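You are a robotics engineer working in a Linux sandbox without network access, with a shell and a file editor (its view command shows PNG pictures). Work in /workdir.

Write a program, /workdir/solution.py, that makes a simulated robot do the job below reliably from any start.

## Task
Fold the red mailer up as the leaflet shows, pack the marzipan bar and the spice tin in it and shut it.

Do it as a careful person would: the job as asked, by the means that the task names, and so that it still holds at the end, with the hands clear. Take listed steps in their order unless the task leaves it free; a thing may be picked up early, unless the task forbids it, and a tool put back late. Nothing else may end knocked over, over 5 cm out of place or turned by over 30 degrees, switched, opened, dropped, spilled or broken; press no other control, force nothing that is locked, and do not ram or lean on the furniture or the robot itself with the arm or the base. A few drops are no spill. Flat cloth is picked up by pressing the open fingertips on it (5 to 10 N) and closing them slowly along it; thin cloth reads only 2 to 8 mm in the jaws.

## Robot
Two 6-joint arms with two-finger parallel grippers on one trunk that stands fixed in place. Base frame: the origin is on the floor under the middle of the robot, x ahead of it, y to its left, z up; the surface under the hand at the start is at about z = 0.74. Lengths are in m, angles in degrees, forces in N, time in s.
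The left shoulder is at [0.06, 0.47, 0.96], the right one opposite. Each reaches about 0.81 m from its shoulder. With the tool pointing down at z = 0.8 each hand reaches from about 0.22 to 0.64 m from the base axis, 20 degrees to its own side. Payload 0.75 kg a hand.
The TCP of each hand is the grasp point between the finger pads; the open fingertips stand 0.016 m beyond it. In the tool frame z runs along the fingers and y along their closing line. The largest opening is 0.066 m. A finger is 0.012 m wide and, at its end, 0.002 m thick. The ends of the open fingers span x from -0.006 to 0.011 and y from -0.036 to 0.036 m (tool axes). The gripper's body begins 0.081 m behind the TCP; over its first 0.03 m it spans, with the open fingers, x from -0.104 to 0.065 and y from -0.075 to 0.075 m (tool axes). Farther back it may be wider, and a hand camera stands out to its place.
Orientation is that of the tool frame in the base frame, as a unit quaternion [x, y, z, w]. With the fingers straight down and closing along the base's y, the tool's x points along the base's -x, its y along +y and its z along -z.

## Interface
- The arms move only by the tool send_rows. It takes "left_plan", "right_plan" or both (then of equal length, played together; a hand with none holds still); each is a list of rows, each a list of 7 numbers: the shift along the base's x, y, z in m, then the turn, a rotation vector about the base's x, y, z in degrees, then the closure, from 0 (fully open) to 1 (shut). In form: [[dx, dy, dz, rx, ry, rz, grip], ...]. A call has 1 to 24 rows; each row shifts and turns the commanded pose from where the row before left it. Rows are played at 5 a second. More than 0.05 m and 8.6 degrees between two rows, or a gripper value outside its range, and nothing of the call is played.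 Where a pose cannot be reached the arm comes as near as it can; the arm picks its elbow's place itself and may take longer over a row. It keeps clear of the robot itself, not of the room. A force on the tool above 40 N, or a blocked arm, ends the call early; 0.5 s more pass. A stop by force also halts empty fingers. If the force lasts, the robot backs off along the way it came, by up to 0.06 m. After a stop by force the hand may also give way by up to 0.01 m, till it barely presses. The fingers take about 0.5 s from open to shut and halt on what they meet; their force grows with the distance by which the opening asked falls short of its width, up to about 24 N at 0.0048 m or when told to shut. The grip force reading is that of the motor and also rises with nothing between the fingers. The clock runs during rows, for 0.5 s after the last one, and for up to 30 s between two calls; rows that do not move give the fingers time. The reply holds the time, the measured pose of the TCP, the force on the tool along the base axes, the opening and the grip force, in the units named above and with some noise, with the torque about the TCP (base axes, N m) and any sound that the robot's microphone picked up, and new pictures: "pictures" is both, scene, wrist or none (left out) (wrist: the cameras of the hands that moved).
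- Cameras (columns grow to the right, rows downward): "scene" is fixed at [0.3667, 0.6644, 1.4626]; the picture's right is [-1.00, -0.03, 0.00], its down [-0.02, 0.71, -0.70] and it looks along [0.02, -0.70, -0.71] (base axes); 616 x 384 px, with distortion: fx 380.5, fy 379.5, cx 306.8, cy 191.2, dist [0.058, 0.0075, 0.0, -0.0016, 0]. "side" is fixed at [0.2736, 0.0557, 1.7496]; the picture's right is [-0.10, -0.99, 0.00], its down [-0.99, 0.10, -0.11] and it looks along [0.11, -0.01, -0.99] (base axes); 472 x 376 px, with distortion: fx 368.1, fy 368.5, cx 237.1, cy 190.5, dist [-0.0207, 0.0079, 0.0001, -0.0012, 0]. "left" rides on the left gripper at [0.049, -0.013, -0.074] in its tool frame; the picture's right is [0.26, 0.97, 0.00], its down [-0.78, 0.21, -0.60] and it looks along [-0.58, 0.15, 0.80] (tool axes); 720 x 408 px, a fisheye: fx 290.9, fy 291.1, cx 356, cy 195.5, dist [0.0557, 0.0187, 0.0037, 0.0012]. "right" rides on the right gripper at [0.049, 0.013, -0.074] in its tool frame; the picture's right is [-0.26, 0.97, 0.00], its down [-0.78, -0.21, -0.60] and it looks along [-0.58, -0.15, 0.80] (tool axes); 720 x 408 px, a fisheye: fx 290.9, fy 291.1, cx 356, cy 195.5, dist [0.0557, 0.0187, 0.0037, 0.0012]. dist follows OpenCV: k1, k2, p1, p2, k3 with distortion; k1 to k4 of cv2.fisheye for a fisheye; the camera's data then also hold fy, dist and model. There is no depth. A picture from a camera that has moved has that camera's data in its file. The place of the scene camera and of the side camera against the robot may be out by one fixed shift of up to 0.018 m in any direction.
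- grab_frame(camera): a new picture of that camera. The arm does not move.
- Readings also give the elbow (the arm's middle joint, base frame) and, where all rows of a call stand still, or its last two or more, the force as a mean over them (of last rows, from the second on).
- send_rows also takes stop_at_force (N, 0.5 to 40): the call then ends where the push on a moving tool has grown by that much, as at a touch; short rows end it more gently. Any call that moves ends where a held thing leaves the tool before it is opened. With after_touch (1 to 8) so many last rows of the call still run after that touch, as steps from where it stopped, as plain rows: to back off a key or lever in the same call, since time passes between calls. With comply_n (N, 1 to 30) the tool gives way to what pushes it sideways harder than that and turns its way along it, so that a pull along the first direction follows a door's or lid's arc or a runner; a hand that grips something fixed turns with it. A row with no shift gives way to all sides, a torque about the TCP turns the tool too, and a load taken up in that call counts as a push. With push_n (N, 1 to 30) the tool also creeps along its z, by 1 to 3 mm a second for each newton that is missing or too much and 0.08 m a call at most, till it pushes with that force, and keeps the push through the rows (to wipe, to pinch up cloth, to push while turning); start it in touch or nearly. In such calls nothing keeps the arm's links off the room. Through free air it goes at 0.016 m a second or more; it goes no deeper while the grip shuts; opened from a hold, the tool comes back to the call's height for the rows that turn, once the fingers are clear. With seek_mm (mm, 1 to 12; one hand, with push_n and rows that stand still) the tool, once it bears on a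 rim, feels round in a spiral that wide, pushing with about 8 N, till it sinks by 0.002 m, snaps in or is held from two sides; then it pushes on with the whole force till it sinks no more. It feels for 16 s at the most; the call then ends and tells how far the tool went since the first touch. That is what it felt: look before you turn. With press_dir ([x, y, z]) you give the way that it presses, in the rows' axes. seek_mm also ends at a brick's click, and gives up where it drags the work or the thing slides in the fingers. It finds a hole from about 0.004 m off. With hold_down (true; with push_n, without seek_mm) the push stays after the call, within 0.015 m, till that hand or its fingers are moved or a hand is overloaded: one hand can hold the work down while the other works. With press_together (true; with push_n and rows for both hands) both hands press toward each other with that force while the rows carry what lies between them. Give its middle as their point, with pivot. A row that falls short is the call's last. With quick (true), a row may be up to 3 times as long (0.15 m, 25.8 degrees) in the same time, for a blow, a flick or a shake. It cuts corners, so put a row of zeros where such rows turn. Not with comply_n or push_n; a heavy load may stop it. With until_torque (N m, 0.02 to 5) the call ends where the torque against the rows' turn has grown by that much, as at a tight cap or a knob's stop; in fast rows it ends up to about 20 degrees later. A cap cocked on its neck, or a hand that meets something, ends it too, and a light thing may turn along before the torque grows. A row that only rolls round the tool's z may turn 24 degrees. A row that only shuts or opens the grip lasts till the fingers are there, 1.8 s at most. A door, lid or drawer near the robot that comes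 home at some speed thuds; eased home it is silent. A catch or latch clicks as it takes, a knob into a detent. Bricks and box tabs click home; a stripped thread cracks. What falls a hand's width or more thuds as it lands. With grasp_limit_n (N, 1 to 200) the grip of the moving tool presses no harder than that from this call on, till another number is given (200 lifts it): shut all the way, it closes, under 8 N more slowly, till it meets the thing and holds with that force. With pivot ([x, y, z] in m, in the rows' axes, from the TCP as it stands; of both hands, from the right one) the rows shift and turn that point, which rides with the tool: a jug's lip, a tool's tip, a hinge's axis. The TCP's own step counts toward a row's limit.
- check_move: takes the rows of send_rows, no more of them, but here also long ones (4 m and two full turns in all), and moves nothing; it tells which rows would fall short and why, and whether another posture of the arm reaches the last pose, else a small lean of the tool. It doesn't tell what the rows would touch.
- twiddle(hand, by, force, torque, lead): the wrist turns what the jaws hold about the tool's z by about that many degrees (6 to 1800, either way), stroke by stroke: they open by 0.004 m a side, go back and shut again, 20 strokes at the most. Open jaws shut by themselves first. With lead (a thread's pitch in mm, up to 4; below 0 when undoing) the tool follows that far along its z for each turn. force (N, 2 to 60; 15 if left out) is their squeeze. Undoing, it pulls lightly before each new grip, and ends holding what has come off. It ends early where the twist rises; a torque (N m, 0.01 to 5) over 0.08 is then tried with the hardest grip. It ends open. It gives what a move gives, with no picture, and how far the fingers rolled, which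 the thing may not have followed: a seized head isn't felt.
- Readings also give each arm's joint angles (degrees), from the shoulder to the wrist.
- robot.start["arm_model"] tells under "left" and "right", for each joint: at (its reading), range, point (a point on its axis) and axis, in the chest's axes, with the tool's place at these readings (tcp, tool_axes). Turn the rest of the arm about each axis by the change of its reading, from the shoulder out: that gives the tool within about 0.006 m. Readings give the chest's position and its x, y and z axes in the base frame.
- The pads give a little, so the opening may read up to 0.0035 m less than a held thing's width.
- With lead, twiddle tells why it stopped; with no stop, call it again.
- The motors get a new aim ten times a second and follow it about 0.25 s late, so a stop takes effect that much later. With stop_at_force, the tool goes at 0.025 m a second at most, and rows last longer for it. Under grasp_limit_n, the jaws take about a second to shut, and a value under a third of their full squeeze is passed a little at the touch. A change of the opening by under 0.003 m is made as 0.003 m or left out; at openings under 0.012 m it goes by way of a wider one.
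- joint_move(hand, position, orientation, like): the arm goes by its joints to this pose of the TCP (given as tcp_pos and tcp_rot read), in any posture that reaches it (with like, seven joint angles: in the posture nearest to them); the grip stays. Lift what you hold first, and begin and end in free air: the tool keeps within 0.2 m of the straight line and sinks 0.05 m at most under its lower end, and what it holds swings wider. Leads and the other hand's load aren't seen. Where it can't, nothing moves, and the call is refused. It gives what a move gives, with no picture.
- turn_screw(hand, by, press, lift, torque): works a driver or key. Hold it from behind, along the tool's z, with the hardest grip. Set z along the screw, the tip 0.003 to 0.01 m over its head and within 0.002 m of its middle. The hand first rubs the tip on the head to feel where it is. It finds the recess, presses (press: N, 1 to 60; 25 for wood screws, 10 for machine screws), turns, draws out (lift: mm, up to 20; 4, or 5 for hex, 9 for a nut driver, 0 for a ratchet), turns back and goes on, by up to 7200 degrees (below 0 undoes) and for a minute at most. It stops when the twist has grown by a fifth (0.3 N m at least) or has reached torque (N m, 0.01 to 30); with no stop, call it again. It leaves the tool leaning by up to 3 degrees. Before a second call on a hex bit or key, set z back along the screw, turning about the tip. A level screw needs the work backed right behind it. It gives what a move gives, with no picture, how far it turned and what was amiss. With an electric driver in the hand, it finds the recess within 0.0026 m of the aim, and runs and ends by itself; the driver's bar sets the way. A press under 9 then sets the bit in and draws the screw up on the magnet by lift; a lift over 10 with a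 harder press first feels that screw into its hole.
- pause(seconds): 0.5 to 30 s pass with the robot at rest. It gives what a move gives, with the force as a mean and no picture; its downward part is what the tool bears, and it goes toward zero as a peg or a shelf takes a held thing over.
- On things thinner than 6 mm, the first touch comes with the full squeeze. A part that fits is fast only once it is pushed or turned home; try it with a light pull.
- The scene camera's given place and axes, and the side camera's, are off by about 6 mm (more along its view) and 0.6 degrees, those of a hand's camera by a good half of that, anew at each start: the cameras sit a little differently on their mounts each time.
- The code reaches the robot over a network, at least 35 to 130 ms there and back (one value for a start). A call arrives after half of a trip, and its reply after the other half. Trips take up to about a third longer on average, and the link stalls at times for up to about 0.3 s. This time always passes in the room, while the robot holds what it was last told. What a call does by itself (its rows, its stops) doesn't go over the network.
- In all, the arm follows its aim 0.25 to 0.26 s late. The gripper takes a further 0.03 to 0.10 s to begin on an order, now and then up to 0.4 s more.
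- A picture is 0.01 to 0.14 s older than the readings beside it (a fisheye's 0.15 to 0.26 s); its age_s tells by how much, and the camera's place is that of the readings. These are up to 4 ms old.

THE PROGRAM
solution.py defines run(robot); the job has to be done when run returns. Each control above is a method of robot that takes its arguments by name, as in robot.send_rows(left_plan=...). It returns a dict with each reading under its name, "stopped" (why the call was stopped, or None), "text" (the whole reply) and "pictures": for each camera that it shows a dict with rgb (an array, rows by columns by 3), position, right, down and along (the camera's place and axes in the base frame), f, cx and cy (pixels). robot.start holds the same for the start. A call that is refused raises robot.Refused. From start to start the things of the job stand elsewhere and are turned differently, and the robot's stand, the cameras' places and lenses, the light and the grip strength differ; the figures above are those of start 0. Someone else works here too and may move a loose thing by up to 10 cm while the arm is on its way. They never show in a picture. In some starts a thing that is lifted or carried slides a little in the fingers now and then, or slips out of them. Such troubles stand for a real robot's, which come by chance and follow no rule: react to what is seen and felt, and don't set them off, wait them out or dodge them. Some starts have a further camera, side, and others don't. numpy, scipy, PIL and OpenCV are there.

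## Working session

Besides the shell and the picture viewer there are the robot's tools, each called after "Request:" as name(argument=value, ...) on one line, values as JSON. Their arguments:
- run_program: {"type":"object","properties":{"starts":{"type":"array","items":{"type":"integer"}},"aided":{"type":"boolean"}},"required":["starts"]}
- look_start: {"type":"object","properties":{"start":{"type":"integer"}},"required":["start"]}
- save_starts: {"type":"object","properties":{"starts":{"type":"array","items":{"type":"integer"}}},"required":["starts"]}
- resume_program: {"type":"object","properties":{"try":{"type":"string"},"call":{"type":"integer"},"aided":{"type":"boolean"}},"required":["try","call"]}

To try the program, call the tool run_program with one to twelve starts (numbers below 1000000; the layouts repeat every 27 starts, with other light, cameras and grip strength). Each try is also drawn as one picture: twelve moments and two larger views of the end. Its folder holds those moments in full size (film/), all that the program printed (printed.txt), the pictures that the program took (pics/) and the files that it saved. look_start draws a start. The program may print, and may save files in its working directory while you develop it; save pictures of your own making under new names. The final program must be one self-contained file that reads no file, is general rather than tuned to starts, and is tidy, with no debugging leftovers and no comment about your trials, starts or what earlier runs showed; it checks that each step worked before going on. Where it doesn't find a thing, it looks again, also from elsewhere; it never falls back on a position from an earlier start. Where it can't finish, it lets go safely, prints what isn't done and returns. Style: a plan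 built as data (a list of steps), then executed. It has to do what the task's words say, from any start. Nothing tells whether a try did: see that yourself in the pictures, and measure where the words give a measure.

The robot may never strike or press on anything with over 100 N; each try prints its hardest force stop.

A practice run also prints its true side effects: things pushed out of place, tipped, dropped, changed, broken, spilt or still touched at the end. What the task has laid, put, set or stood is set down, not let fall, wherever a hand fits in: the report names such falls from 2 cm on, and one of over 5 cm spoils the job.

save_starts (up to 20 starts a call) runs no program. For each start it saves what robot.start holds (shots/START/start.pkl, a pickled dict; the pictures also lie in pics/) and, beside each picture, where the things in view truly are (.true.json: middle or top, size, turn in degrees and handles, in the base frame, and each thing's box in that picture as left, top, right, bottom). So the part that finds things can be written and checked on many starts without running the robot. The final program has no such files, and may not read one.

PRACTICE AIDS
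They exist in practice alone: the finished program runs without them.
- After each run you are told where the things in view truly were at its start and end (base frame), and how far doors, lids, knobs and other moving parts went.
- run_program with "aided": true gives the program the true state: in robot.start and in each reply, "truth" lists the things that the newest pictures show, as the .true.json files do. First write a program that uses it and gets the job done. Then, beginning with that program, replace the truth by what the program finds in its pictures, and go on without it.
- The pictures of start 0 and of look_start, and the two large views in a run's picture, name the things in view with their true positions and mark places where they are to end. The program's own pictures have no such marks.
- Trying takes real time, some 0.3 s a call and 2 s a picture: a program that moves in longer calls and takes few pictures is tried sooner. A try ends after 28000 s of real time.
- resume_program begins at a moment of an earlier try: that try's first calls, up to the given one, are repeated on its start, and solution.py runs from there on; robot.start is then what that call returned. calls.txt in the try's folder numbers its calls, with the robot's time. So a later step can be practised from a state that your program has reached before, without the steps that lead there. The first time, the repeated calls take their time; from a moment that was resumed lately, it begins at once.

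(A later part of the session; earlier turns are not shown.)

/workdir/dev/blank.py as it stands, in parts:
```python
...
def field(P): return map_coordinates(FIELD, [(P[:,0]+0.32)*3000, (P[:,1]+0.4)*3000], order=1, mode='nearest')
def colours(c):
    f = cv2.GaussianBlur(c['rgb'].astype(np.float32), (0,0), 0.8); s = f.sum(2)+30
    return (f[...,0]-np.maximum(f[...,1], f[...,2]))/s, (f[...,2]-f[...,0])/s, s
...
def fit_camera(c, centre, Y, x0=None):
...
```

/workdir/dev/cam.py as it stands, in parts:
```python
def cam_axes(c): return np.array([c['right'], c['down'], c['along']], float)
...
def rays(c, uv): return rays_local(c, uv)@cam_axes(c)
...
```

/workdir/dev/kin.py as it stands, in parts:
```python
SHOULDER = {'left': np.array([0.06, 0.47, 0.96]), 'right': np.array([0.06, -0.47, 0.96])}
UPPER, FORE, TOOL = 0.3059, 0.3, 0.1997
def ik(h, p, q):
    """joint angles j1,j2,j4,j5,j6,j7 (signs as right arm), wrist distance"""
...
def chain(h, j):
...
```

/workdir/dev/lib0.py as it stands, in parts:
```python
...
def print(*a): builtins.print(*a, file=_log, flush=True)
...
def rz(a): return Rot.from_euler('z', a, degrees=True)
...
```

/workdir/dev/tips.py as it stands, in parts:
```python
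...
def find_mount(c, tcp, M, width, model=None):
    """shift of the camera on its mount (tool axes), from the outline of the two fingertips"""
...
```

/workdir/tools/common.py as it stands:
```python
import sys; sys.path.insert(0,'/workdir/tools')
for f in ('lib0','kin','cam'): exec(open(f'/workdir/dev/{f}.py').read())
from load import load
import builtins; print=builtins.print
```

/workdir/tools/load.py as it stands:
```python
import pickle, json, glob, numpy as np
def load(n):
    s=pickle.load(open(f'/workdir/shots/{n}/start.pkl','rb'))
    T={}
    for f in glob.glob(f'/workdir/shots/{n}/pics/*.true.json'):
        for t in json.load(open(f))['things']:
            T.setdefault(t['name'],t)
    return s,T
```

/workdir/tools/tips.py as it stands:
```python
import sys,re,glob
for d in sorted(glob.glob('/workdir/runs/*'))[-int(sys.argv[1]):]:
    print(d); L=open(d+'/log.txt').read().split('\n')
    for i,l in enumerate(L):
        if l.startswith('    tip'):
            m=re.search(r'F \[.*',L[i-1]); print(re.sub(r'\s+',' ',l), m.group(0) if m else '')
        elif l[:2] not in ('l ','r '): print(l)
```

```bash
cd /workdir; sed -i 's/^FINGER = .*/FINGER = np.array([[10.62,8.85,4],[9.27,0.08,16],[-1.12,0,16],[-5.3,1.11,4]])\/1000/' dev/tips.py
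cat > /tmp/c1.py <<'P'
exec(open('/workdir/tools/common.py').read())
for f in ('blank','tips'): exec(open(f'/workdir/dev/{f}.py').read())
out=[]
for n in (5,6,20):
    s,T=load(n); m=T['red mailer']; centre=np.array(m['centre'][:2]+[0.74]); Y=rz(m['yaw']+90)
    H=pickle.load(open(f'runs/008_start{n}/hist.pkl','rb'))
    for c,r in H:
        for h,pic in (r.get('pictures') or {}).items():
            tcp=np.array(r[h+'_tcp_pos']); R=Rot.from_quat(r[h+'_tcp_rot'])
            t,qual,_,_=find_mount(pic,tcp,R.as_matrix(),r[h+'_gripper_width'])
            x,good,tot,med=fit_camera(pic,centre,Y)
            uv,nn=rim(pic); d=rays(pic,uv); d2=rays(pic,uv+nn); Yi=Y.inv()
            def hit(x,d):
                e=Rot.from_rotvec(x[3:]).apply(d); o=pic['position']+x[:3]
                return Yi.apply(o+e*((TABLE+CARD-o[2])/np.minimum(e[:,2],-0.05))[:,None]-centre)
            f=field(hit(x,d)); px=np.maximum(np.abs(field(hit(x,d2))-f),0.4*np.linalg.norm(hit(x,d2)-hit(x,d),axis=1)); k=np.abs(f/px)<1.5
            J=np.stack([(field(hit(x+e*1e-4,d[k]))-field(hit(x-e*1e-4,d[k])))/px[k]/2e-4 for e in np.eye(6)],1)
            out.append(dict(n=n,h=h,x=x,H=J.T@J,good=good,tot=tot,t=t,qual=qual,cam=pic['position'],qm=ik(h,tcp,R)[0],qc=ik(h,c[h][0],Rot.from_quat(c[h][1]))[0],centre=centre,age=pic.get('age_s'),
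               mount=R.inv().apply(pic['position']-tcp),axes=cam_axes(pic)@R.as_matrix(),ja=r[h+'_joint angles']))
            print(n,h[0],(x[:3]*1000).round(1),np.degrees(x[3:]).round(1),good,tot,(t*1000).round(1),round(qual,2),(np.sqrt(np.diag(np.linalg.inv(J.T@J)))*[1e3,1e3,1e3,57,57,57]).round(2),(out[-1]['mount']*1000).round(1))
pickle.dump(out,open('out/fits2.pkl','wb'))
P
python3 /tmp/c1.py
```

```text
5 r [ 7.2 10.3  4.5] [-4.8 -0.2  2.4] 696 945 [-2.3  0.1 -0.7] 1.0 [0.17 0.17 0.12 0.04 0.04 0.03] [ 48.4  12.3 -73.2]
5 l [-0.4 -9.2  1.9] [ 2.4  0.6 -0.2] 687 897 [-4.2 -2.2  2. ] 0.93 [0.15 0.08 0.29 0.04 0.04 0.03] [ 48.7 -12.6 -73.7]
5 r [2.4 7.5 1.2] [-2.5  0.3  3.7] 721 855 [-3.   0.4  0.5] 1.0 [0.1  0.1  0.19 0.03 0.04 0.02] [ 49.   12.1 -74. ]
5 l [  1.4 -13.3   5.3] [ 1.5 -1.3 -0.4] 525 684 [-4.1 -2.   2. ] 0.85 [0.19 0.17 0.3  0.04 0.05 0.05] [ 48.4 -12.6 -73.9]
5 r [-0.   1.8 -2.4] [-2.6 -0.4  3.2] 890 1112 [-2.3  0.4  0.5] 0.91 [0.12 0.15 0.08 0.03 0.03 0.02] [ 48.   12.1 -74.1]
5 l [ -1.7 -14.    0. ] [ 3.6 -0.6 -0.4] 881 1141 [-4.  -2.2  2.2] 0.96 [0.13 0.13 0.13 0.03 0.03 0.02] [ 48.6 -12.5 -73.7]
5 r [ 5.   8.6 -1.1] [-4.6 -1.1  2. ] 693 955 [-2.6  0.2 -0. ] 1.0 [0.16 0.22 0.17 0.04 0.04 0.02] [ 48.4  12.5 -73.6]
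5 l [  3.  -12.4  -3.8] [ 3.3 -0.9  1.1] 479 486 [-4.  -1.7  2.1] 0.93 [0.2  0.15 0.22 0.04 0.05 0.02] [ 48.5 -12.9 -73.8]
5 r [10.8  8.7  8.8] [-3.7  1.   1.9] 624 750 [-2.8  0.4 -0.4] 1.0 [0.23 0.2  0.26 0.05 0.07 0.04] [ 48.6  12.4 -73.2]
5 l [-13.9 -17.2  -4.2] [ 4.2 -5.6  0.9] 629 740 [-3.7 -1.8  2.4] 0.94 [0.28 0.15 0.21 0.04 0.07 0.02] [ 48.4 -12.8 -74. ]
5 r [5.  9.  5.7] [-3.4  1.2  3.5] 672 752 [-3.   0.4  0.3] 1.0 [0.18 0.1  0.22 0.03 0.04 0.03] [ 48.9  12.3 -73.8]
5 l [  1.5 -11.   -3.8] [ 0.9 -1.6  0.4] 659 802 [-4.1 -1.7  2.1] 0.91 [0.16 0.19 0.18 0.04 0.02 0.03] [ 48.6 -12.9 -73.8]
5 r [6.1 9.  5.7] [-3.7  0.5  2.7] 590 793 [-2.9  0.2 -0.1] 1.0 [0.19 0.14 0.21 0.04 0.05 0.02] [ 48.9  12.3 -73.3]
5 l [ -5.1 -10.7   0.8] [ 1.8 -0.5  0.6] 621 750 [-4.4 -2.   2.1] 0.98 [0.19 0.13 0.26 0.04 0.04 0.04] [ 48.8 -12.7 -73.7]
5 r [1.7 5.1 3.5] [-3.5 -0.1  3.4] 775 960 [-2.6  0.  -0.4] 1.0 [0.08 0.15 0.2  0.04 0.03 0.02] [ 48.6  12.5 -73.4]
5 l [  0.6 -18.    3.2] [ 4.1 -0.5  0.4] 781 934 [-4.2 -2.1  2. ] 0.8 [0.14 0.12 0.16 0.03 0.03 0.02] [ 48.6 -12.5 -73.7]
5 r [1.7 4.  2.9] [-2.3 -0.1  3.8] 660 896 [-3.1  0.2 -0.1] 1.0 [0.09 0.16 0.23 0.03 0.04 0.03] [ 49.1  12.4 -73.4]
5 l [ -0.6 -10.3   0.3] [ 2.2 -0.2 -0. ] 774 893 [-4.  -2.2  2.1] 0.87 [0.12 0.09 0.18 0.03 0.03 0.03] [ 48.3 -12.6 -73.7]
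6 r [-3.7 12.5  7.8] [-4.8 -1.6  0.9] 696 777 [ 5.3  0.8 -4.2] 1.0 [0.16 0.19 0.16 0.04 0.04 0.02] [ 48.2  12.4 -73.2]
6 l [-1.8 -6.7 12.6] [0.6 0.1 0.8] 831 1133 [-0.2 -5.9 -1.4] 0.87 [0.1  0.11 0.24 0.03 0.04 0.02] [ 48.8 -12.6 -74.1]
6 r [-6.2  1.9 -0.8] [-3.3 -1.3  2.6] 850 1164 [ 4.3  1.1 -3.7] 1.0 [0.09 0.13 0.16 0.03 0.03 0.02] [ 49.1  12.2 -73.6]
6 l [-4.7 -9.5  6.2] [0.4 0.2 0.3] 656 809 [ 0.2 -5.6 -1.9] 1.0 [0.13 0.14 0.18 0.05 0.02 0.03] [ 48.5 -12.9 -73.4]
6 r [-7.5  3.  -1.3] [-3.2 -1.   2.1] 1243 1437 [ 5.3  1.2 -3.7] 1.0 [0.11 0.11 0.1  0.02 0.02 0.01] [ 48.1  12.  -73.6]
6 l [-1.1 -5.5  6.4] [-0.1 -0.4  1. ] 1097 1447 [ 0.2 -6.1 -1.7] 1.0 [0.11 0.11 0.08 0.02 0.02 0.02] [ 48.5 -12.5 -73.7]
6 r [-5.  19.1  5.1] [-4.6 -1.3  0.5] 743 1001 [ 4.6  0.9 -4.2] 1.0 [0.16 0.21 0.13 0.04 0.04 0.02] [ 48.8  12.4 -73.2]
6 l [  3.7 -14.7   8. ] [0.6 0.8 0.8] 757 1064 [ 0.4 -5.7 -1.4] 1.0 [0.19 0.14 0.11 0.03 0.04 0.01] [ 48.4 -13.  -73.8]
6 r [ 1.7  1.4 11.7] [-2.3 -0.4  2.7] 603 725 [ 4.8  0.8 -4.2] 1.0 [0.23 0.23 0.3  0.06 0.07 0.04] [ 48.6  12.4 -73.2]
6 l [  4.  -15.5   8.2] [0.9 0.5 0.9] 765 954 [ 0.3 -5.6 -1.3] 1.0 [0.18 0.14 0.1  0.03 0.04 0.02] [ 48.5 -12.9 -73.9]
6 r [-2.4  2.7  3. ] [-4.2 -0.8  2.6] 668 922 [ 4.5  1.2 -3.7] 1.0 [0.12 0.13 0.24 0.04 0.03 0.02] [ 48.9  12.2 -73.6]
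6 l [-3.9 -7.6  2.9] [-0.9 -0.   0.9] 785 1108 [ 0.3 -5.9 -1.9] 1.0 [0.11 0.21 0.14 0.03 0.02 0.02] [ 48.3 -12.6 -73.4]
6 r [-1.8  2.5  2.6] [-2.9 -1.3  1.5] 865 1115 [ 4.8  1.  -4.3] 0.96 [0.12 0.11 0.13 0.03 0.03 0.02] [ 48.8  12.4 -73.1]
6 l [-6.  -5.3  2.9] [-0.4 -0.3  0.9] 745 1031 [-0.2 -6.  -1.4] 1.0 [0.14 0.13 0.14 0.03 0.03 0.03] [ 48.9 -12.6 -73.9]
6 r [-5.4  2.4  0.3] [-2.6 -1.1  2.4] 781 928 [ 4.6  1.2 -3.9] 1.0 [0.15 0.13 0.21 0.03 0.03 0.02] [ 48.8  12.1 -73.6]
6 l [ -0.8 -10.9   9.5] [0.5 0.4 0.4] 599 910 [ 0.2 -6.2 -1.5] 1.0 [0.16 0.16 0.21 0.04 0.04 0.03] [ 48.4 -12.6 -73.8]
6 r [-3.5  0.6 -0.6] [-2.3 -1.4  1.7] 887 1077 [ 4.1  0.9 -3.9] 0.98 [0.13 0.1  0.09 0.02 0.03 0.02] [ 49.3  12.5 -73.4]
6 l [-2.6 -6.   6.1] [-0.4 -0.1  0.9] 793 1034 [-0.1 -6.  -1.5] 1.0 [0.13 0.13 0.21 0.04 0.03 0.02] [ 48.7 -12.7 -73.8]
20 r [ 1.8  9.9 11. ] [ 1.1  0.3 -0.5] 922 1083 [ 0.2  1.2 -6.7] 0.96 [0.13 0.17 0.13 0.03 0.03 0.02] [ 48.9  13.1 -73.4]
20 l [ 2.4 -4.9 -0. ] [-0.5 -1.1 -0.7] 714 1023 [-0.2  1.2  2.6] 0.93 [0.15 0.11 0.26 0.03 0.05 0.03] [ 49.  -13.  -73.7]
20 r [ 1.4 -1.2  8.2] [ 0.9 -1.3 -1.6] 720 1022 [-0.2  1.3 -6.4] 1.0 [0.12 0.12 0.16 0.03 0.03 0.02] [ 49.1  13.  -73.6]
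20 l [ 1.6 -7.7  4. ] [ 1.4  0.5 -0.7] 597 816 [0.2 1.  2.4] 0.96 [0.12 0.15 0.17 0.04 0.02 0.02] [ 48.6 -12.6 -73.5]
20 r [ 3.8  4.8 10.1] [ 0.5 -1.1 -1.8] 1101 1361 [ 0.   1.8 -6.7] 0.96 [0.15 0.17 0.11 0.04 0.03 0.02] [ 48.9  12.5 -73.3]
20 l [ 0.2 -3.4 -1.2] [-1.  -0.3 -0.7] 1113 1424 [0.5 1.  2. ] 0.94 [0.11 0.09 0.08 0.02 0.03 0.01] [ 48.2 -12.7 -73.4]
20 r [ 1.1 11.4 13.4] [ 1.1  1.2 -0.9] 754 1006 [ 0.   1.4 -6.7] 1.0 [0.17 0.19 0.15 0.03 0.04 0.02] [ 48.8  12.9 -73.4]
20 l [-2.8 -3.8  1.8] [ 0.2  0.  -1.1] 788 1038 [-0.1  1.2  2.5] 0.91 [0.18 0.16 0.09 0.03 0.04 0.02] [ 48.7 -12.8 -73.7]
20 r [-1.8  7.3 10.4] [1.1 0.8 0. ] 626 838 [ 0.3  1.2 -6.5] 1.0 [0.13 0.17 0.27 0.04 0.04 0.04] [ 48.7  13.2 -73.4]
20 l [  2.3 -10.    5.3] [ 1.5  1.3 -0.6] 810 1006 [-0.   1.1  2.3] 0.87 [0.15 0.17 0.14 0.03 0.04 0.02] [ 48.6 -12.8 -73.5]
20 r [ 5.5  0.2 11.4] [ 0.6 -1.1 -1.7] 678 841 [ 0.2  1.1 -6.4] 0.98 [0.16 0.11 0.23 0.03 0.03 0.03] [ 48.8  13.1 -73.6]
20 l [ 1.2 -2.3 -1.9] [ 0.2  0.3 -0.3] 905 1151 [0.2 1.3 2.7] 0.96 [0.08 0.11 0.09 0.02 0.02 0.01] [ 48.5 -12.9 -73.9]
20 r [-1.5  2.6  7.7] [ 2.   0.1 -1.5] 774 927 [-0.   1.3 -6.6] 1.0 [0.12 0.13 0.18 0.04 0.03 0.02] [ 49.   13.1 -73.3]
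20 l [ 1.8 -9.3 -1. ] [-0.8 -0.9 -0.5] 812 980 [-0.2  1.4  2.4] 0.96 [0.14 0.18 0.16 0.03 0.03 0.03] [ 48.9 -13.  -73.7]
20 r [ 0.1 -0.5  8.4] [ 1.2 -1.3 -1.3] 674 840 [-0.1  1.4 -6.9] 1.0 [0.15 0.13 0.27 0.04 0.04 0.03] [ 48.9  12.9 -73.2]
20 l [ 0.4 -1.6 -1. ] [-0.7  0.1 -0.9] 772 1034 [0.4 1.1 2.3] 1.0 [0.11 0.13 0.15 0.03 0.03 0.02] [ 48.3 -13.  -73.5]
20 r [-0.9 -0.8  6.6] [ 1.5 -0.9 -2. ] 778 996 [-0.1  0.9 -6.5] 1.0 [0.16 0.13 0.1  0.03 0.03 0.03] [ 48.9  13.5 -73.5]
20 l [ 1.8 -5.5 -0.5] [-0.8 -0.3 -0.7] 907 1013 [0.4 1.3 2.8] 0.93 [0.1  0.08 0.11 0.02 0.03 0.02] [ 48.3 -13.  -73.9]
```

```bash
cd /workdir; cat > /tmp/c2.py <<'P'
exec(open('/workdir/tools/common.py').read())
from scipy.optimize import minimize
F=pickle.load(open('out/fits2.pkl','rb'))
F=[f for f in F if not (f['n']==5 and f['h']=='left' and f['x'][0]<-0.01)]
def sk(v): return np.array([[0,-v[2],v[1]],[v[2],0,-v[0]],[-v[1],v[0],0]])
d=np.array([0.12,0.68,0.37,0.16,0.2,0.09])
def grav(h,q):
    j=np.radians(q); S=SHOULDER[h]; A=Rot.from_euler('z',j[0]); B=A*Rot.from_euler('y',j[1]-np.pi/2); E=S+B.apply([UPPER,0,0]); C=B*Rot.from_euler('y',j[2]); W=E+C.apply([FORE,0,0])
    p,R,J=chain(h,q); G=p+R.apply([-0.01,0,-0.12]); ax=J[3:].T; pts=[S,S,E,W,W,W]
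    M=[(0.79,S+(E-S)*0.65,1),(0.73,E+(W-E)*0.5,2),(0.75,G,5)]
    return np.array([sum(np.cross(c-pts[i],[0,0,-9.81*m])@ax[i] for m,c,k in M if k>=i) for i in range(6)]),(E-S)/UPPER,(W-E)/FORE
for f in F:
    p,R,J=chain(f['h'],f['qm']); M=R.as_matrix(); f['p']=p
    dR=Rot.from_rotvec(f['x'][3:]); tip=f['cam']+f['x'][:3]+dR.apply(p-f['cam']-M@f['t'])
    f['y']=np.r_[tip-p,f['x'][3:]]
    Tm=np.eye(6); Tm[:3,3:]=-sk(p-f['cam']); f['C']=Tm@np.linalg.inv(f['H'])@Tm.T
    g,u,v=grav(f['h'],f['qm']); Z=np.zeros((3,3)); e=np.clip((f['qc']-f['qm'])/d,-1,1); z=lambda a:np.r_[a,0,0,0][:,None]
    f['A']=dict(q=J*np.radians(1),q0=J*np.radians(1)*[1,0,0,0,0,0],crot=np.vstack([Z,M])*np.radians(1),cs=np.vstack([M,Z])*1e-3,bs=np.vstack([np.eye(3),Z])*1e-3,bt=np.vstack([-sk(p-SHOULDER[f['h']]),np.eye(3)])*np.radians(1),
      flex=J*g*np.radians(1)*[0,0.2,0.4,1,1,0],play=J*e*np.radians(1),links=np.hstack([z(u),z(v)])*1e-3,gain=J*np.radians(f['qm']-[40*(1 if f['h']=='right' else -1),30,90,0,50,0])*0.01,
      sin=np.hstack([J*np.sin(np.radians(f['qm'])),J*np.cos(np.radians(f['qm']))])*np.radians(1),sgn=J*np.sign(g)*[0,0,0,1,1,0]*np.radians(1))
G={}
for f in F: G.setdefault((f['n'],f['h']),[]).append(f)
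def cov(g,keys,s):
    K=sum((lambda A:A@A.T)(np.vstack([f['A'][k] for f in g])*w) for k,w in zip(keys,s))
    for i,f in enumerate(g): K[6*i:6*i+6,6*i:6*i+6]+=f['C']*s[-3]**2+np.diag([1e-6*s[-2]**2]*3+[np.radians(s[-1])**2]*3)
    return K
def nll(ls,keys):
    t=0
    for g in G.values():
        K=cov(g,keys,np.exp(ls)); y=np.concatenate([f['y'] for f in g]); t+=0.5*y@np.linalg.solve(K,y)+0.5*np.linalg.slogdet(K)[1]
    return t
base=['q','crot','cs','bs','bt']
for keys in (['q','crot','cs'],base,base+['flex'],base+['play'],base+['links'],base+['gain'],base+['sin'],base+['sgn'],base+['flex','play','gain','sgn','links']):
    r=minimize(nll,np.log([1]*len(keys)+[3,0.5,0.2]),args=(keys,),method='L-BFGS-B',bounds=[(-4,4)]*(len(keys)+3)); s=np.exp(r.x); L=[]
    for g in G.values():
        Ki=np.linalg.inv(cov(g,keys,s)); a=Ki@np.concatenate([f['y'] for f in g])
        L+=[np.linalg.solve(Ki[6*i:6*i+6,6*i:6*i+6],a[6*i:6*i+6]) for i in range(len(g))]
    print(round(r.fun,1),dict(zip(keys+['C','np','nr'],s.round(2).tolist())),(np.std(L,0)*[1e3,1e3,1e3,57,57,57]).round(2))
P
python3 /tmp/c2.py
```

```text
-1548.8 {'q': 1.24, 'crot': 0.49, 'cs': 1.32, 'C': 17.74, 'np': 0.55, 'nr': 0.11} [1.58 2.74 2.69 0.76 0.62 0.43]
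-1587.9 {'q': 1.21, 'crot': 0.26, 'cs': 0.69, 'bs': 3.92, 'bt': 0.79, 'C': 14.51, 'np': 0.27, 'nr': 0.13} [1.37 2.32 2.19 0.65 0.55 0.4 ]
-1587.9 {'q': 1.21, 'crot': 0.26, 'cs': 0.69, 'bs': 3.92, 'bt': 0.79, 'flex': 0.02, 'C': 14.51, 'np': 0.27, 'nr': 0.13} [1.37 2.32 2.19 0.65 0.55 0.4 ]
-1587.2 {'q': 1.21, 'crot': 0.26, 'cs': 0.71, 'bs': 3.9, 'bt': 0.79, 'play': 0.02, 'C': 14.5, 'np': 0.26, 'nr': 0.13} [1.37 2.32 2.19 0.65 0.55 0.4 ]
-1590.4 {'q': 1.21, 'crot': 0.27, 'cs': 0.47, 'bs': 3.2, 'bt': 0.73, 'links': 2.25, 'C': 14.12, 'np': 0.14, 'nr': 0.15} [1.23 2.24 2.18 0.65 0.55 0.4 ]
-1587.9 {'q': 1.21, 'crot': 0.26, 'cs': 0.69, 'bs': 3.92, 'bt': 0.79, 'gain': 0.02, 'C': 14.51, 'np': 0.27, 'nr': 0.13} [1.37 2.32 2.19 0.65 0.55 0.4 ]
-1587.9 {'q': 1.21, 'crot': 0.26, 'cs': 0.69, 'bs': 3.92, 'bt': 0.79, 'sin': 0.02, 'C': 14.51, 'np': 0.27, 'nr': 0.13} [1.37 2.32 2.19 0.65 0.55 0.4 ]
-1588.0 {'q': 1.21, 'crot': 0.25, 'cs': 0.74, 'bs': 3.96, 'bt': 0.78, 'sgn': 0.04, 'C': 14.54, 'np': 0.21, 'nr': 0.12} [1.36 2.32 2.19 0.65 0.55 0.4 ]
-1589.8 {'q': 1.21, 'crot': 0.28, 'cs': 0.27, 'bs': 2.96, 'bt': 0.72, 'flex': 0.02, 'play': 0.02, 'gain': 0.17, 'sgn': 0.02, 'links': 2.95, 'C': 13.85, 'np': 0.21, 'nr': 0.15} [1.17 2.2  2.18 0.64 0.53 0.4 ]
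```

```bash
mkdir -p /workdir/src && cd /workdir && cat > src/a_geom.py <<'P'
import cv2
import numpy as np
from scipy.ndimage import map_coordinates
from scipy.optimize import least_squares
from scipy.spatial.transform import Rotation

# Lengths are in mm and angles in degrees; a pose is a 4 x 4 matrix.
HANDS = ('left', 'right')
TABLE = 740.0
X, Y, Z = np.eye(3)
RAD = np.pi / 180


def sin(a):
    return np.sin(np.radians(a))


def cos(a):
    return np.cos(np.radians(a))


def unit(v):
    v = np.asarray(v, float)
    return v / (np.linalg.norm(v, axis=-1, keepdims=True) + 1e-12)


def shift(v):
    pose = np.eye(4)
    pose[:3, 3] = v
    return pose


def spin(vector, about=(0, 0, 0)):
    """The turn by a rotation vector about a point."""
    pose = np.eye(4)
    pose[:3, :3] = cv2.Rodrigues(np.asarray(vector, float) * RAD)[0]
    pose[:3, 3] = about - pose[:3, :3] @ np.asarray(about, float)
    return pose


def rotation_vector(matrix):
    return Rotation.from_matrix(matrix[:3, :3]).as_rotvec(degrees=True)


def apply(pose, points):
    return np.asarray(points, float) @ pose[:3, :3].T + pose[:3, 3]


def inverse(pose):
    result = np.eye(4)
    result[:3, :3] = pose[:3, :3].T
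    result[:3, 3] = -pose[:3, :3].T @ pose[:3, 3]
    return result


def blend(a, b, share):
    pose = spin(rotation_vector(b @ inverse(a)) * share) @ a
    pose[:3, 3] = a[:3, 3] + (b[:3, 3] - a[:3, 3]) * share
    return pose


# ---------------------------------------------------------------- arms

SHOULDER = {'left': np.array([60.0, 470, 960]), 'right': np.array([60.0, -470, 960])}
UPPER_ARM, FOREARM, WRIST = 305.9, 300.0, 199.7


def forward(hand, q, longer=(0, 0)):
    """The tool's pose at joint angles q, the joints' axes and points on them."""
    waist = spin(Z * q[0])
    upper = waist @ spin(Y * (q[1] - 90))
    fore = upper @ spin(Y * q[2])
    rolled = fore @ spin(X * q[3])
    bent = rolled @ spin(Y * q[4])
    elbow = SHOULDER[hand] + upper[:3, 0] * (UPPER_ARM + longer[0])
    wrist = elbow + fore[:3, 0] * (FOREARM + longer[1])
    pose = bent @ spin(X * q[5]) @ spin(Y * 90)
    pose[:3, 3] = wrist + bent[:3, 0] * WRIST
    axes = np.array([Z, waist[:3, 1], waist[:3, 1], fore[:3, 0], rolled[:3, 1], bent[:3, 0]])
    return pose, axes, np.array([SHOULDER[hand], SHOULDER[hand], elbow, wrist, wrist, wrist])


def backward(hand, pose, longer=(0, 0)):
    """The joint angles that put the tool at this pose."""
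    a, b = UPPER_ARM + longer[0], FOREARM + longer[1]
    w = pose[:3, 3] - WRIST * pose[:3, 2] - SHOULDER[hand]
    d = min(np.linalg.norm(w), a + b - 0.1)
    waist = np.arctan2(w[1], w[0]) / RAD
    rise = (np.arctan2(w[2], np.hypot(w[0], w[1])) + np.arccos((a * a + d * d - b * b) / (2 * a * d))) / RAD
    elbow = 180 - np.arccos((a * a + b * b - d * d) / (2 * a * b)) / RAD
    local = inverse(spin(Z * waist) @ spin(Y * (elbow - rise))) @ pose
    bend = np.arccos(np.clip(local[0, 2], -1, 1)) / RAD
    roll = np.arctan2(local[1, 2], -local[2, 2]) / RAD
    local = inverse(spin(X * roll) @ spin(Y * bend)) @ local
    return np.array([waist, 90 - rise, elbow, roll, bend, np.arctan2(local[2, 1], local[1, 1]) / RAD])


def read_pose(reply, hand):
    pose = shift(np.array(reply[hand + '_tcp_pos']) * 1000)
    pose[:3, :3] = Rotation.from_quat(reply[hand + '_tcp_rot']).as_matrix()
    return pose


# ---------------------------------------------------------------- cameras

def camera_pose(picture):
    pose = shift(np.array(picture['position']) * 1000)
    pose[:3, :3] = Rotation.from_matrix(np.c_[picture['right'], picture['down'], picture['along']]).as_matrix()
    return pose


def to_pixels(picture, points):
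    """Where points, given in a fisheye camera's own axes, lie in its picture."""
    k = picture['dist']
    r = np.hypot(points[..., 0], points[..., 1]) + 1e-9
    t = np.arctan2(r, points[..., 2])
    s = t * (1 + t**2 * (k[0] + t**2 * (k[1] + t**2 * (k[2] + t**2 * k[3])))) / r
    return points[..., :2] * s[..., None] * [picture['f'], picture['fy']] + [picture['cx'], picture['cy']]


def to_rays(picture, pixels):
    k = picture['dist']
    p = (np.asarray(pixels, float) - [picture['cx'], picture['cy']]) / [picture['f'], picture['fy']]
    t = r = np.linalg.norm(p, axis=-1, keepdims=True) + 1e-9
    for _ in range(10):
        t = r / (1 + t**2 * (k[0] + t**2 * (k[1] + t**2 * (k[2] + t**2 * k[3]))))
    return np.concatenate([p / r * np.sin(t), np.cos(t)], -1)


def sample(image, pixels):
    return map_coordinates(image, [pixels[..., 1], pixels[..., 0]], order=1, mode='nearest')
P
cat > src/b_card.py <<'P'


# ---------------------------------------------------------------- the mailer's blank
# Its own axes: x from the floor's middle toward the lid, y to the left, z up from the table.

CARD = 2.8


def mirrored(half):
    return half + [(x, -y) for x, y in half[::-1]]


def describe_blank():
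    """For each panel: its parent, its crease (a point, and the axis it folds up about) and its outline."""
    panels = {
        'floor': (None, None, None, mirrored([(-56.5, 98.3), (56.5, 98.3)])),
        'front': ('floor', (-56.5, 0), Y, mirrored([(-119.1, 94.5), (-56.5, 94.5)])),
        'back': ('floor', (56.5, 0), -Y, mirrored([(56.5, 94.5), (119.7, 94.5)])),
        'lid': ('back', (119.7, 0), -Y, mirrored([(119.7, 86), (229, 86)])),
        'tuck': ('lid', (229, 0), -Y,
                 mirrored([(229, 77.5), (268, 77.5), (274.7, 76.2), (280.3, 72.4), (284.1, 66.8), (285.4, 60)])),
    }
    ear = [(61, 95), (117.2, 95), (117.2, 117.3), (101.4, 146), (64, 146), (61, 143)]
    wing = [(122.7, 87), (130.1, 103.9), (145.7, 120), (170, 136.2), (206.6, 136.2), (223.1, 87)]
    for side, s in zip(HANDS, (1, -1)):
        for name, parent, crease, outline in (
                ('front ear', 'front', 95, [(-x, y) for x, y in ear]),
                ('back ear', 'back', 95, ear),
                ('outer', 'floor', 98.3, [(-58.2, 98.3), (58.2, 98.3), (58.2, 161.3), (-58.2, 161.3)]),
                ('top', side + ' outer', 161.3, [(-54.2, 161.3), (54.2, 161.3), (54, 168), (-54, 168)]),
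                ('inner', side + ' top', 168, [(-54, 168), (54, 168), (51.1, 228.1), (-51.1, 228.1)]),
                ('wing', 'lid', 87, wing)):
            panels[f'{side} {name}'] = (parent, (0, s * crease), s * X, [(x, s * y) for x, y in outline])
    return panels


class Panel:
    def __init__(self, name, parent, crease, axis, outline):
        self.name, self.parent, self.axis = name, parent, axis
        self.crease = crease and np.array([*crease, CARD / 2])
        corners = np.array(outline, float)
        sides = np.roll(corners, -1, 0) - corners
        normals = unit(sides[:, ::-1] * [1, -1])
        normals *= np.sign(((corners - corners.mean(0)) * normals).sum(1))[:, None]
        self.corners = corners
        self.normals = np.vstack([np.c_[normals, 0 * normals[:, 0]], Z, -Z])
        self.limits = np.r_[(corners * normals).sum(1), CARD, 0]
        rim = []
        for corner, side, normal in zip(corners, sides, self.normals):
            count = int(np.linalg.norm(side) / 4)
            rim += [[*(corner + side * (i + 0.5) / count), 0, *normal] for i in range(count)]
        rim = np.array(rim)
        plain = {'front': (rim[:, 0] > -100) | (abs(rim[:, 1]) > 12)}.get(name, rim[:, 0] < np.inf)
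        if name.endswith('inner'):
            plain = (abs(rim[:, 1]) < 228) | (abs(abs(rim[:, 0]) - 30) > 12)
        self.rim, self.outward = rim[plain, :3], rim[plain, 3:]

    def entry(self, origin, rays):
        """How far along each ray it enters the panel, or infinity; all in the flat blank's axes."""
        rate = rays @ self.normals.T
        reach = (self.limits - self.normals @ origin) / np.where(abs(rate) < 1e-9, 1e-9, rate)
        enters = np.where(rate < -1e-9, reach, 0).max(1)
        leaves = np.where(rate < -1e-9, np.inf, reach).min(1)
        return np.where(enters < leaves, enters, np.inf)


PANELS = {name: Panel(name, *data) for name, data in describe_blank().items()}
CREASES = list(PANELS)[1:]


def fold_up(angles):
    """The pose of each panel, in the mailer's axes, at these crease angles."""
    poses = {'floor': np.eye(4)}
    for name in CREASES:
        panel = PANELS[name]
        poses[name] = poses[panel.parent] @ spin(panel.axis * angles.get(name, 0), panel.crease)
    return poses
P
python3 - <<'P'
import sys; sys.path.insert(0,'/workdir/tools')
from load import load
import numpy as np
from scipy.spatial.transform import Rotation as Rot
# precise pivots from truth
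acc={}
for n in range(27):
    s,T=load(n)
    P=[t for t in T.values() if 'pivot' in t]
    m=T['red mailer']; c=np.array(m['centre']); Y=Rot.from_euler('z',m['yaw']+90,degrees=True)
    for t in P:
        a=acc.setdefault(t['name'],[[],[],[]]); a[0].append(Y.inv().apply(np.array(t['pivot'])-c)); a[1].append(Y.inv().apply(np.array(t['centre'])-c))
        if 'handles' in t: a[2].append(Y.inv().apply(np.array(t['handles'][0])-c))
for k,a in sorted(acc.items()): print(k[11:],len(a[0]),*[(np.mean(x,0)[:2]*1000).round(1) for x in a if x])
P
```

```text
back wall 23 [56.5  0. ] [88.1  0.1]
front wall 16 [-56.5  -0. ] [-87.7   0.1]
left back ear 20 [88.7 94.9] [ 86.7 120. ] [ 82.6 139.4]
left front ear 22 [-88.6  94.9] [-86.5 120. ] [-82.6 139.5]
left inner wall 24 [1.000e-01 1.681e+02] [  0. 199.] [1.000e-01 2.224e+02]
left lid wing 15 [172.8  87.1] [174.7 110.3] [186.1 133. ]
left outer wall 27 [ 0.  98.5] [1.0e-01 1.3e+02]
left wall top 27 [  0.2 161.3] [1.000e-01 1.649e+02]
lid 13 [119.7   0. ] [174.5  -0. ]
right back ear 24 [ 88.6 -95.1] [  86.5 -120. ] [  82.5 -139.5]
right front ear 19 [-88.8 -94.8] [ -86.6 -119.9] [ -82.8 -139.3]
right inner wall 26 [  -0. -168.] [-1.00e-01 -1.99e+02] [-1.000e-01 -2.224e+02]
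right lid wing 13 [172.9 -87. ] [ 174.9 -110.4] [ 186.1 -133.2]
right outer wall 26 [  0.  -98.2] [   0. -130.]
right wall top 26 [  -0.  -161.4] [-1.000e-01 -1.647e+02]
tuck flap 3 [229.   -0.5] [257.2  -0.7] [277.4  -1. ]
```

```bash
cd /workdir && cat > src/c_track.py <<'P'


# ---------------------------------------------------------------- seeing

FINGER_END = np.array([[10.62, 8.85, 4], [9.27, 0.08, 16], [-1.12, 0, 16], [-5.3, 1.11, 4]])
TIP = np.array([4.0, 0, 16])


class View:
    """A hand camera's picture, with the arm's joint readings and a coarse sorting of its colours."""

    def __init__(self, hand, picture, q, opening):
        self.hand, self.picture, self.q, self.opening = hand, picture, q, opening
        rgb = cv2.GaussianBlur(picture['rgb'].astype(np.float32), (0, 0), 0.8)
        r, g, b = rgb.transpose(2, 0, 1)
        total = r + g + b + 30
        self.rgb, self.warmth = rgb, r - (g + b) / 2
        self.red = ((r - np.maximum(g, b)) / total > 0.13).astype(np.float32)
        self.table = (((b - r) / total > 0.04) & (total > 110)).astype(np.float32)

    def inside(self, pixels):
        height, width = self.red.shape
        off_centre = np.linalg.norm(pixels - [self.picture['cx'], self.picture['cy']], axis=-1)
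        return (off_centre < 340) & (pixels > 4).all(-1) & (pixels < [width - 5, height - 5]).all(-1)


def find_mount(view, mount):
    """How the camera sits shifted on its mount, from the outline of the open fingertips; and how well that fits."""
    points, ahead, finger = [], [], []
    for side in (-1, 1):
        corners = (FINGER_END + Y * view.opening / 2) * [1, side, 1]
        for a, b in zip(corners[:-1], corners[1:]):
            for share in np.linspace(0.12, 0.88, 9):
                points.append(a + share * (b - a))
                ahead.append(a + (share + 0.01) * (b - a))
                finger.append(side)
    points, ahead, finger = np.array(points), np.array(ahead), np.array(finger)

    def pixels(move, where=points):
        return to_pixels(view.picture, apply(inverse(mount), where - move))

    start = pixels(0)
    normals = unit((pixels(0, ahead) - start)[:, ::-1] * [1, -1])
    for side in (-1, 1):
        own = finger == side
        normals[own] *= np.sign(((start[own] - start[own].mean(0)) * normals[own]).sum())
    light = np.log(view.rgb.max(2) + 10)
    steps = np.arange(-12, 12.1, 0.8)
    moves = np.stack(np.meshgrid(steps, steps, steps[::2]), -1).reshape(-1, 3) @ mount[:3, :3].T
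    tried = start[::2] + np.einsum('jpi,tj->tpi', np.array([pixels(e) - start for e in np.eye(3)])[:, ::2], moves)
    contrast = sample(light, tried + 2.5 * normals[::2]) - sample(light, tried - 2.5 * normals[::2])
    move = moves[np.clip(contrast, -0.1, 0.35).mean(1).argmax()]
    for reach in (4, 2.5):
        along = np.linspace(-reach, reach, 17)
        start = pixels(move)
        rise = np.diff(np.exp(sample(light, start[:, None] + along[:, None] * normals[:, None])), axis=1)
        weight = np.clip(rise, 0, None)**3 + 1e-9
        seen = start + normals * (weight @ (along[1:] + along[:-1]) / 2 / weight.sum(1))[:, None]
        fit = least_squares(lambda m: ((pixels(m) - seen) * normals).sum(1), move, loss='cauchy', f_scale=0.5)
        move = fit.x
    return move, (abs(fit.fun) < 0.7).mean()


def twists(axes, points):
    """Per degree, the twists of turns about these axes through these points."""
    return np.c_[axes, np.cross(points, axes)] * RAD


def slides(directions):
    return np.c_[0 * directions, directions]


class Estimate:
    """What is known of the arms' true geometry, the mailer's place and its creases, with the uncertainty of it."""

    # Per arm: joint offsets, the base's shift and tilt, link lengths, the camera's turn and shift, its lens, edge bias.
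    ARM = np.r_[[1.4] * 6, [3.0] * 3, [0.7] * 3, [2.0] * 2, [0.35] * 3, [0.4] * 3, 0.7, 0.5]
    BOX = 2 * len(ARM)
    FOLD = BOX + 6

    def __init__(self, mounts):
        self.mounts = mounts
        self.mean = np.zeros(self.FOLD + len(CREASES))
        self.mean[self.BOX + 2] = TABLE
        self.cov = np.diag(np.r_[self.ARM, self.ARM, 15, 15, 0.05, 0.02, 0.02, 5, [0.1] * len(CREASES)]**2)

    def arm(self, hand):
        start = HANDS.index(hand) * len(self.ARM)
        return slice(start, start + len(self.ARM))

    def stand(self, hand):
        own = self.mean[self.arm(hand)]
        return shift(own[6:9]) @ spin(own[9:12], SHOULDER[hand])

    def tool(self, hand, q):
        """Where the tool truly is at these joint readings."""
        own = self.mean[self.arm(hand)]
        return self.stand(hand) @ forward(hand, q + own[:6], own[12:14])[0]

    def joints(self, hand, pose):
        """The joint readings at which the tool truly is at this pose."""
        own = self.mean[self.arm(hand)]
        return backward(hand, inverse(self.stand(hand)) @ pose, own[12:14]) - own[:6]

    def camera(self, view):
        own = self.mean[self.arm(view.hand)]
        return self.tool(view.hand, view.q) @ shift(own[17:20]) @ spin(own[14:17], TIP) @ self.mounts[view.hand]

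    @property
    def box(self):
        place = self.mean[self.BOX:self.FOLD]
        return shift(place[:3]) @ spin([*place[3:5], 0]) @ spin(Z * place[5])

    @property
    def angles(self):
        return dict(zip(CREASES, self.mean[self.FOLD:]))

    def forget(self, index, spread, value=None):
        self.cov[index, :] = self.cov[:, index] = 0
        self.cov[index, index] = spread**2
        if value is not None:
            self.mean[index] = value

    def expect(self, crease, angle, spread):
        self.forget(self.FOLD + CREASES.index(crease), spread, angle)

    def loosen(self, distance, turn):
        """The mailer may have slid by about this much."""
        for index, spread in ((0, distance), (1, distance), (5, turn)):
            self.cov[self.BOX + index, self.BOX + index] += spread**2

    def camera_twists(self, view):
        own, stand = self.mean[self.arm(view.hand)], self.stand(view.hand)
        pose, axes, points = forward(view.hand, view.q + own[:6], own[12:14])
        pose, axes, points = stand @ pose, axes @ stand[:3, :3].T, apply(stand, points)
        return np.vstack([twists(axes, points), slides(np.eye(3)), twists(np.eye(3), points[0]),
                          slides(unit(np.diff(points[1:4], axis=0))),
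                          twists(pose[:3, :3].T, apply(pose, TIP)), slides(pose[:3, :3].T)])

    def outline(self, view, eye):
        """The points of the mailer's edges that stand against the background, with their normals in the picture."""
        poses = {name: self.box @ pose for name, pose in fold_up(self.angles).items()}
        points, along, outward, owner = [], [], [], []
        for name, panel in PANELS.items():
            for height, face in ((0, -Z), (CARD, Z)):
                points.append(apply(poses[name], panel.rim + Z * height))
                along.append(np.cross(panel.outward, Z) @ poses[name][:3, :3].T)
                outward.append((panel.outward + face) @ poses[name][:3, :3].T)
                owner += [name] * len(panel.rim)
        points, along, outward, owner = np.vstack(points), np.vstack(along), np.vstack(outward), np.array(owner)
        pixels = self.pixels(view, eye, points)
        normals = unit((self.pixels(view, eye, points + along) - pixels)[:, ::-1] * [1, -1])
        normals *= np.sign(((self.pixels(view, eye, points + outward) - pixels) * normals).sum(1))[:, None]
        keep = np.flatnonzero(view.inside(pixels))
        centre, scale = self.lens(view)
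        for beyond in (0.3, 3, 6):
            rays = to_rays(view.picture, (pixels + beyond * normals - centre)[keep] / scale + centre) @ eye[:3, :3].T
            free = np.ones(len(keep), bool)
            for name, panel in PANELS.items():
                back = inverse(poses[name])
                free &= np.isinf(panel.entry(apply(back, eye[:3, 3]), rays @ back[:3, :3].T))
            keep = keep[free]
        return points[keep], pixels[keep], normals[keep], owner[keep], poses

    def lens(self, view):
        return np.array([view.picture['cx'], view.picture['cy']]), 1 + self.mean[self.arm(view.hand)][20] / 100

    def pixels(self, view, eye, points):
        centre, scale = self.lens(view)
        return (to_pixels(view.picture, apply(inverse(eye), points)) - centre) * scale + centre

    def compare(self, view, eye, reach):
        """How far the seen outline lies from the expected one, and how that changes with the estimate and the eye."""
        points, pixels, normals, owner, poses = self.outline(view, eye)
        steps = np.arange(-reach - 4, reach + 4.1)
        line = pixels[:, None] + steps[:, None] * normals[:, None]
        red, table = sample(view.red, line) > 0.5, (sample(view.table, line) > 0.5) & view.inside(line)
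        border = red[:, 1:-7] & red[:, 3:-5] & ~red[:, 4:-4] & table[:, 7:-1] & table[:, 8:]
        best = np.where(border, abs(steps[4:-4] - 0.5), np.inf).argmin(1)
        found = border.any(1)
        near = steps[4:-4][best, None] - 0.5 + np.linspace(-3, 3, 13)
        drop = -np.diff(sample(view.warmth, pixels[:, None] + near[..., None] * normals[:, None]), axis=1)
        weight = np.clip(drop, 0, None)**2 + 1e-6
        gap = (weight * (near[:, 1:] + near[:, :-1]) / 2).sum(1) / weight.sum(1)
        points, pixels, normals, owner, gap = (a[found] for a in (points, pixels, normals, owner, gap))
        slope = np.stack([((self.pixels(view, eye, points + e * 0.1) - pixels) * normals).sum(1) * 10
                          for e in np.eye(3)], 1)
        wrench = np.c_[np.cross(points, slope), slope]
        rates = np.zeros((len(points), len(self.mean)))
        rates[:, self.arm(view.hand)] = np.c_[-wrench @ self.camera_twists(view).T,
                                              ((pixels - self.lens(view)[0]) * normals).sum(1) / 100, gap * 0 + 1]
        rates[:, self.BOX:self.FOLD] = wrench @ np.vstack([slides(np.eye(3)), twists(np.eye(3), self.box[:3, 3])]).T
        for name in set(owner):
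            crease = name
            while crease != 'floor':
                panel, pose = PANELS[crease], poses[crease]
                twist = twists(pose[None, :3, :3] @ panel.axis, apply(pose, panel.crease))[0]
                rates[owner == name, self.FOLD + CREASES.index(crease)] = wrench[owner == name] @ twist
                crease = panel.parent
        wobble = -wrench @ np.vstack([slides(np.eye(3)), twists(np.eye(3), eye[:3, 3])]).T
        return gap - self.mean[self.arm(view.hand)][21], rates, wobble, pixels, normals, owner

    def update(self, views, reaches=(30, 20, 12, 8, 5, 4, 3), wobble=(0.3, 0.12)):
        """Fits the estimate to these pictures; returns the outline points that each bears out."""
        size = len(self.mean)
        prior = np.r_[self.mean, np.zeros(6 * len(views))]
        state = prior.copy()
        certainty = np.diag(np.r_[np.zeros(size), np.tile(np.repeat(wobble, 3), len(views))**-2.0])
        certainty[:size, :size] = np.linalg.inv(self.cov)
        for reach in reaches:
            normal, pull, borne = certainty.copy(), certainty @ (prior - state), []
            for i, view in enumerate(views):
                own, eye = np.r_[size + 6 * i:size + 6 * i + 6], self.camera(view)
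                eye = shift(state[own[:3]]) @ spin(state[own[3:]], eye[:3, 3]) @ eye
                gap, rates, wobbles, pixels, normals, owner = self.compare(view, eye, reach)
                rates, columns = np.c_[rates, wobbles], np.r_[:size, own]
                weight = 1 / (1 + (gap / (reach / 3))**2)**2 / (1.5 + reach / 3)**2
                normal[np.ix_(columns, columns)] += rates.T @ (rates * weight[:, None])
                pull[columns] += rates.T @ (gap * weight)
                borne.append((pixels, normals, gap, owner))
            state += np.linalg.solve(normal, pull)
            self.mean = state[:size].copy()
        self.cov = np.linalg.inv(normal)[:size, :size]
        self.wobbles = state[size:].reshape(-1, 6)
        return borne
P
cat > tools/env.py <<'P'
import sys, glob, pickle, time, json
sys.path.insert(0,'/workdir/tools')
for _f in sorted(glob.glob('/workdir/src/[a-y]_*.py')): exec(compile(open(_f).read(),_f,'exec'))
from load import load
np.set_printoptions(precision=2, suppress=True, linewidth=200)
def draw(E, view, eye=None, res=None, all_edges=False):
    im=view.picture['rgb'][...,::-1].copy(); eye=E.camera(view) if eye is None else eye
    if all_edges:
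        for n,p in fold_up(E.angles).items():
            for u in E.pixels(view,eye,apply(E.box@p,PANELS[n].rim+Z*1.4)): cv2.circle(im,(int(round(u[0])),int(round(u[1]))),0,(255,255,255),-1)
    for u in E.outline(view,eye)[1]: cv2.circle(im,(int(round(u[0])),int(round(u[1]))),1,(0,255,255),-1)
    if res:
        for u,n,g in zip(*res[:3]): cv2.line(im,tuple(np.round(u).astype(int).tolist()),tuple(np.round(u+n*g*10).astype(int).tolist()),(0,255,0),1)
    return im[::-1,::-1].copy()
def sheet(ims,cols=2,name='out/a.png',width=1600):
    ims=list(ims)
    while len(ims)%cols: ims.append(np.zeros_like(ims[0]))
    g=np.vstack([np.hstack(ims[i:i+cols]) for i in range(0,len(ims),cols)])
    if g.shape[1]>width: g=cv2.resize(g,None,fx=width/g.shape[1],fy=width/g.shape[1],interpolation=cv2.INTER_AREA)
    cv2.imwrite('/workdir/'+name,g)
P
cat > /tmp/b1.py <<'P'
exec(open('/workdir/tools/env.py').read())
for n in (5,6,20):
    s,T=load(n); m=T['red mailer']
    H=pickle.load(open(f'runs/008_start{n}/hist.pkl','rb')); V=[]; mounts={}
    for c,r in H:
        for h,pic in (r.get('pictures') or {}).items():
            P=read_pose(r,h); V.append(View(h,pic,backward(h,P),r[h+'_gripper_width']*1000)); mounts.setdefault(h,inverse(P)@camera_pose(pic))
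    for h in HANDS:
        f=[find_mount(v,mounts[h]) for v in V if v.hand==h][:4]; print(h,np.array([x[0] for x in f]).std(0),[round(x[1],2) for x in f])
        mounts[h]=shift(np.median([x[0] for x in f],0))@mounts[h]
    E=Estimate(mounts); E.mean[E.BOX:E.BOX+2]=np.array(m['centre'][:2])*1000; E.mean[E.BOX+5]=m['yaw']+90
    t=time.time(); res=E.update(V,reaches=(40,30,20,12,8,5,4,3,3)); print(time.time()-t)
    for h in HANDS: print(h,E.mean[E.arm(h)])
    print(E.mean[E.BOX:E.FOLD],m['centre'],m['yaw']+90); print(E.mean[E.FOLD:])
    print([len(r[2]) for r in res],np.array([np.median(abs(r[2])) for r in res])); print(E.wobbles.std(0))
    if n==5:
        sheet([draw(E,v,shift(w[:3])@spin(w[3:],E.camera(v)[:3,3])@E.camera(v),r) for v,r,w in list(zip(V,res,E.wobbles))[:6]])
P
python3 /tmp/b1.py
```

```text
left [0.03 0.01 0.04] [np.float64(0.93), np.float64(0.96), np.float64(0.96), np.float64(0.93)]
right [0.05 0.04 0.13] [np.float64(1.0), np.float64(1.0), np.float64(0.93), np.float64(1.0)]
3.155719041824341
left [-1.08  0.16  0.02  1.69 -0.83 -1.85 -0.16 -2.55  1.12  0.41 -0.36 -0.27  0.75 -0.02 -0.32  0.1  -0.11 -0.08 -0.08  0.02  0.65  0.26]
right [ 0.43 -0.58  0.68 -2.75  1.3   0.32  0.31  2.66  1.83 -0.48  0.32  0.11  2.63  0.48  0.09 -0.37  0.01 -0.11  0.25  0.01 -0.02  0.73]
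[314.22 -28.71 740.     0.    -0.    -7.71] [0.318, -0.026, 0.741] -7.0
[ 0.    0.02  0.02  0.04  0.    0.   -0.01 -0.   -0.   -0.02  0.    0.   -0.03 -0.01 -0.01 -0.01]
[125, 177, 109, 150, 177, 224, 140, 89, 109, 128, 123, 181, 171, 176, 148, 165, 152, 223] [0.38 0.34 0.57 0.53 0.46 0.57 0.3  0.27 0.49 0.46 0.61 0.24 0.66 0.43 0.45 0.55 0.65 0.55]
[0.07 0.04 0.04 0.03 0.05 0.04]
left [0.   0.01 0.06] [np.float64(0.85), np.float64(1.0), np.float64(1.0), np.float64(1.0)]
right [0.02 0.01 0.05] [np.float64(1.0), np.float64(1.0), np.float64(1.0), np.float64(1.0)]
3.067655086517334
left [-0.1   0.46 -0.72 -0.48 -0.27 -0.13  0.14 -1.25  1.26  0.1   0.15 -0.02  0.75 -0.38  0.01 -0.33 -0.   -0.22 -0.11 -0.15 -0.31  0.67]
right [ 0.79 -0.03 -0.46 -3.    0.19  1.29 -0.16  1.36  1.23 -0.9   0.12  0.2  -0.06  0.35  0.16  0.09  0.09  0.14 -0.18  0.1  -0.48  0.71]
[335.4    8.39 740.     0.    -0.     5.53] [0.335, 0.011, 0.741] 6.0
[-0.    0.02  0.02  0.04  0.01  0.   -0.01 -0.   -0.   -0.    0.01  0.02 -0.01 -0.   -0.   -0.02]
[153, 209, 208, 151, 278, 247, 119, 184, 109, 173, 225, 225, 223, 211, 202, 176, 193, 241] [0.34 0.5  0.35 0.73 0.41 0.44 0.41 0.5  0.52 0.35 0.51 0.27 0.42 0.52 0.57 0.64 0.55 0.32]
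[0.08 0.06 0.04 0.05 0.06 0.04]
left [0.03 0.02 0.05] [np.float64(0.93), np.float64(0.96), np.float64(0.96), np.float64(1.0)]
right [0.04 0.02 0.06] [np.float64(0.98), np.float64(1.0), np.float64(0.96), np.float64(1.0)]
3.185138463973999
left [ 0.25  0.09 -1.03 -0.56  1.03  1.04 -0.04  0.73  0.95  0.36  0.29  0.06  0.01  0.59 -0.12  0.05  0.06 -0.11  0.07 -0.07  0.15  0.04]
right [-0.27 -0.29 -0.19  2.67 -1.49 -0.44 -0.09 -0.84  1.21 -0.94  0.02 -0.07  2.21 -0.48  0.06  0.06 -0.03 -0.05  0.09 -0.06 -0.28  0.67]
[356.06  18.83 740.     0.    -0.    -4.11] [0.353, 0.016, 0.741] -4.0
[ 0.01  0.03  0.04  0.04  0.02  0.   -0.02 -0.01 -0.01 -0.01  0.    0.02 -0.03 -0.01 -0.01 -0.02]
[214, 194, 198, 135, 245, 262, 165, 163, 115, 158, 241, 213, 206, 215, 164, 202, 210, 279] [0.36 0.45 0.44 0.88 0.45 0.38 0.35 0.51 0.5  0.38 0.43 0.49 0.63 0.35 0.71 0.34 0.38 0.39]
[0.06 0.06 0.04 0.07 0.05 0.04]
```

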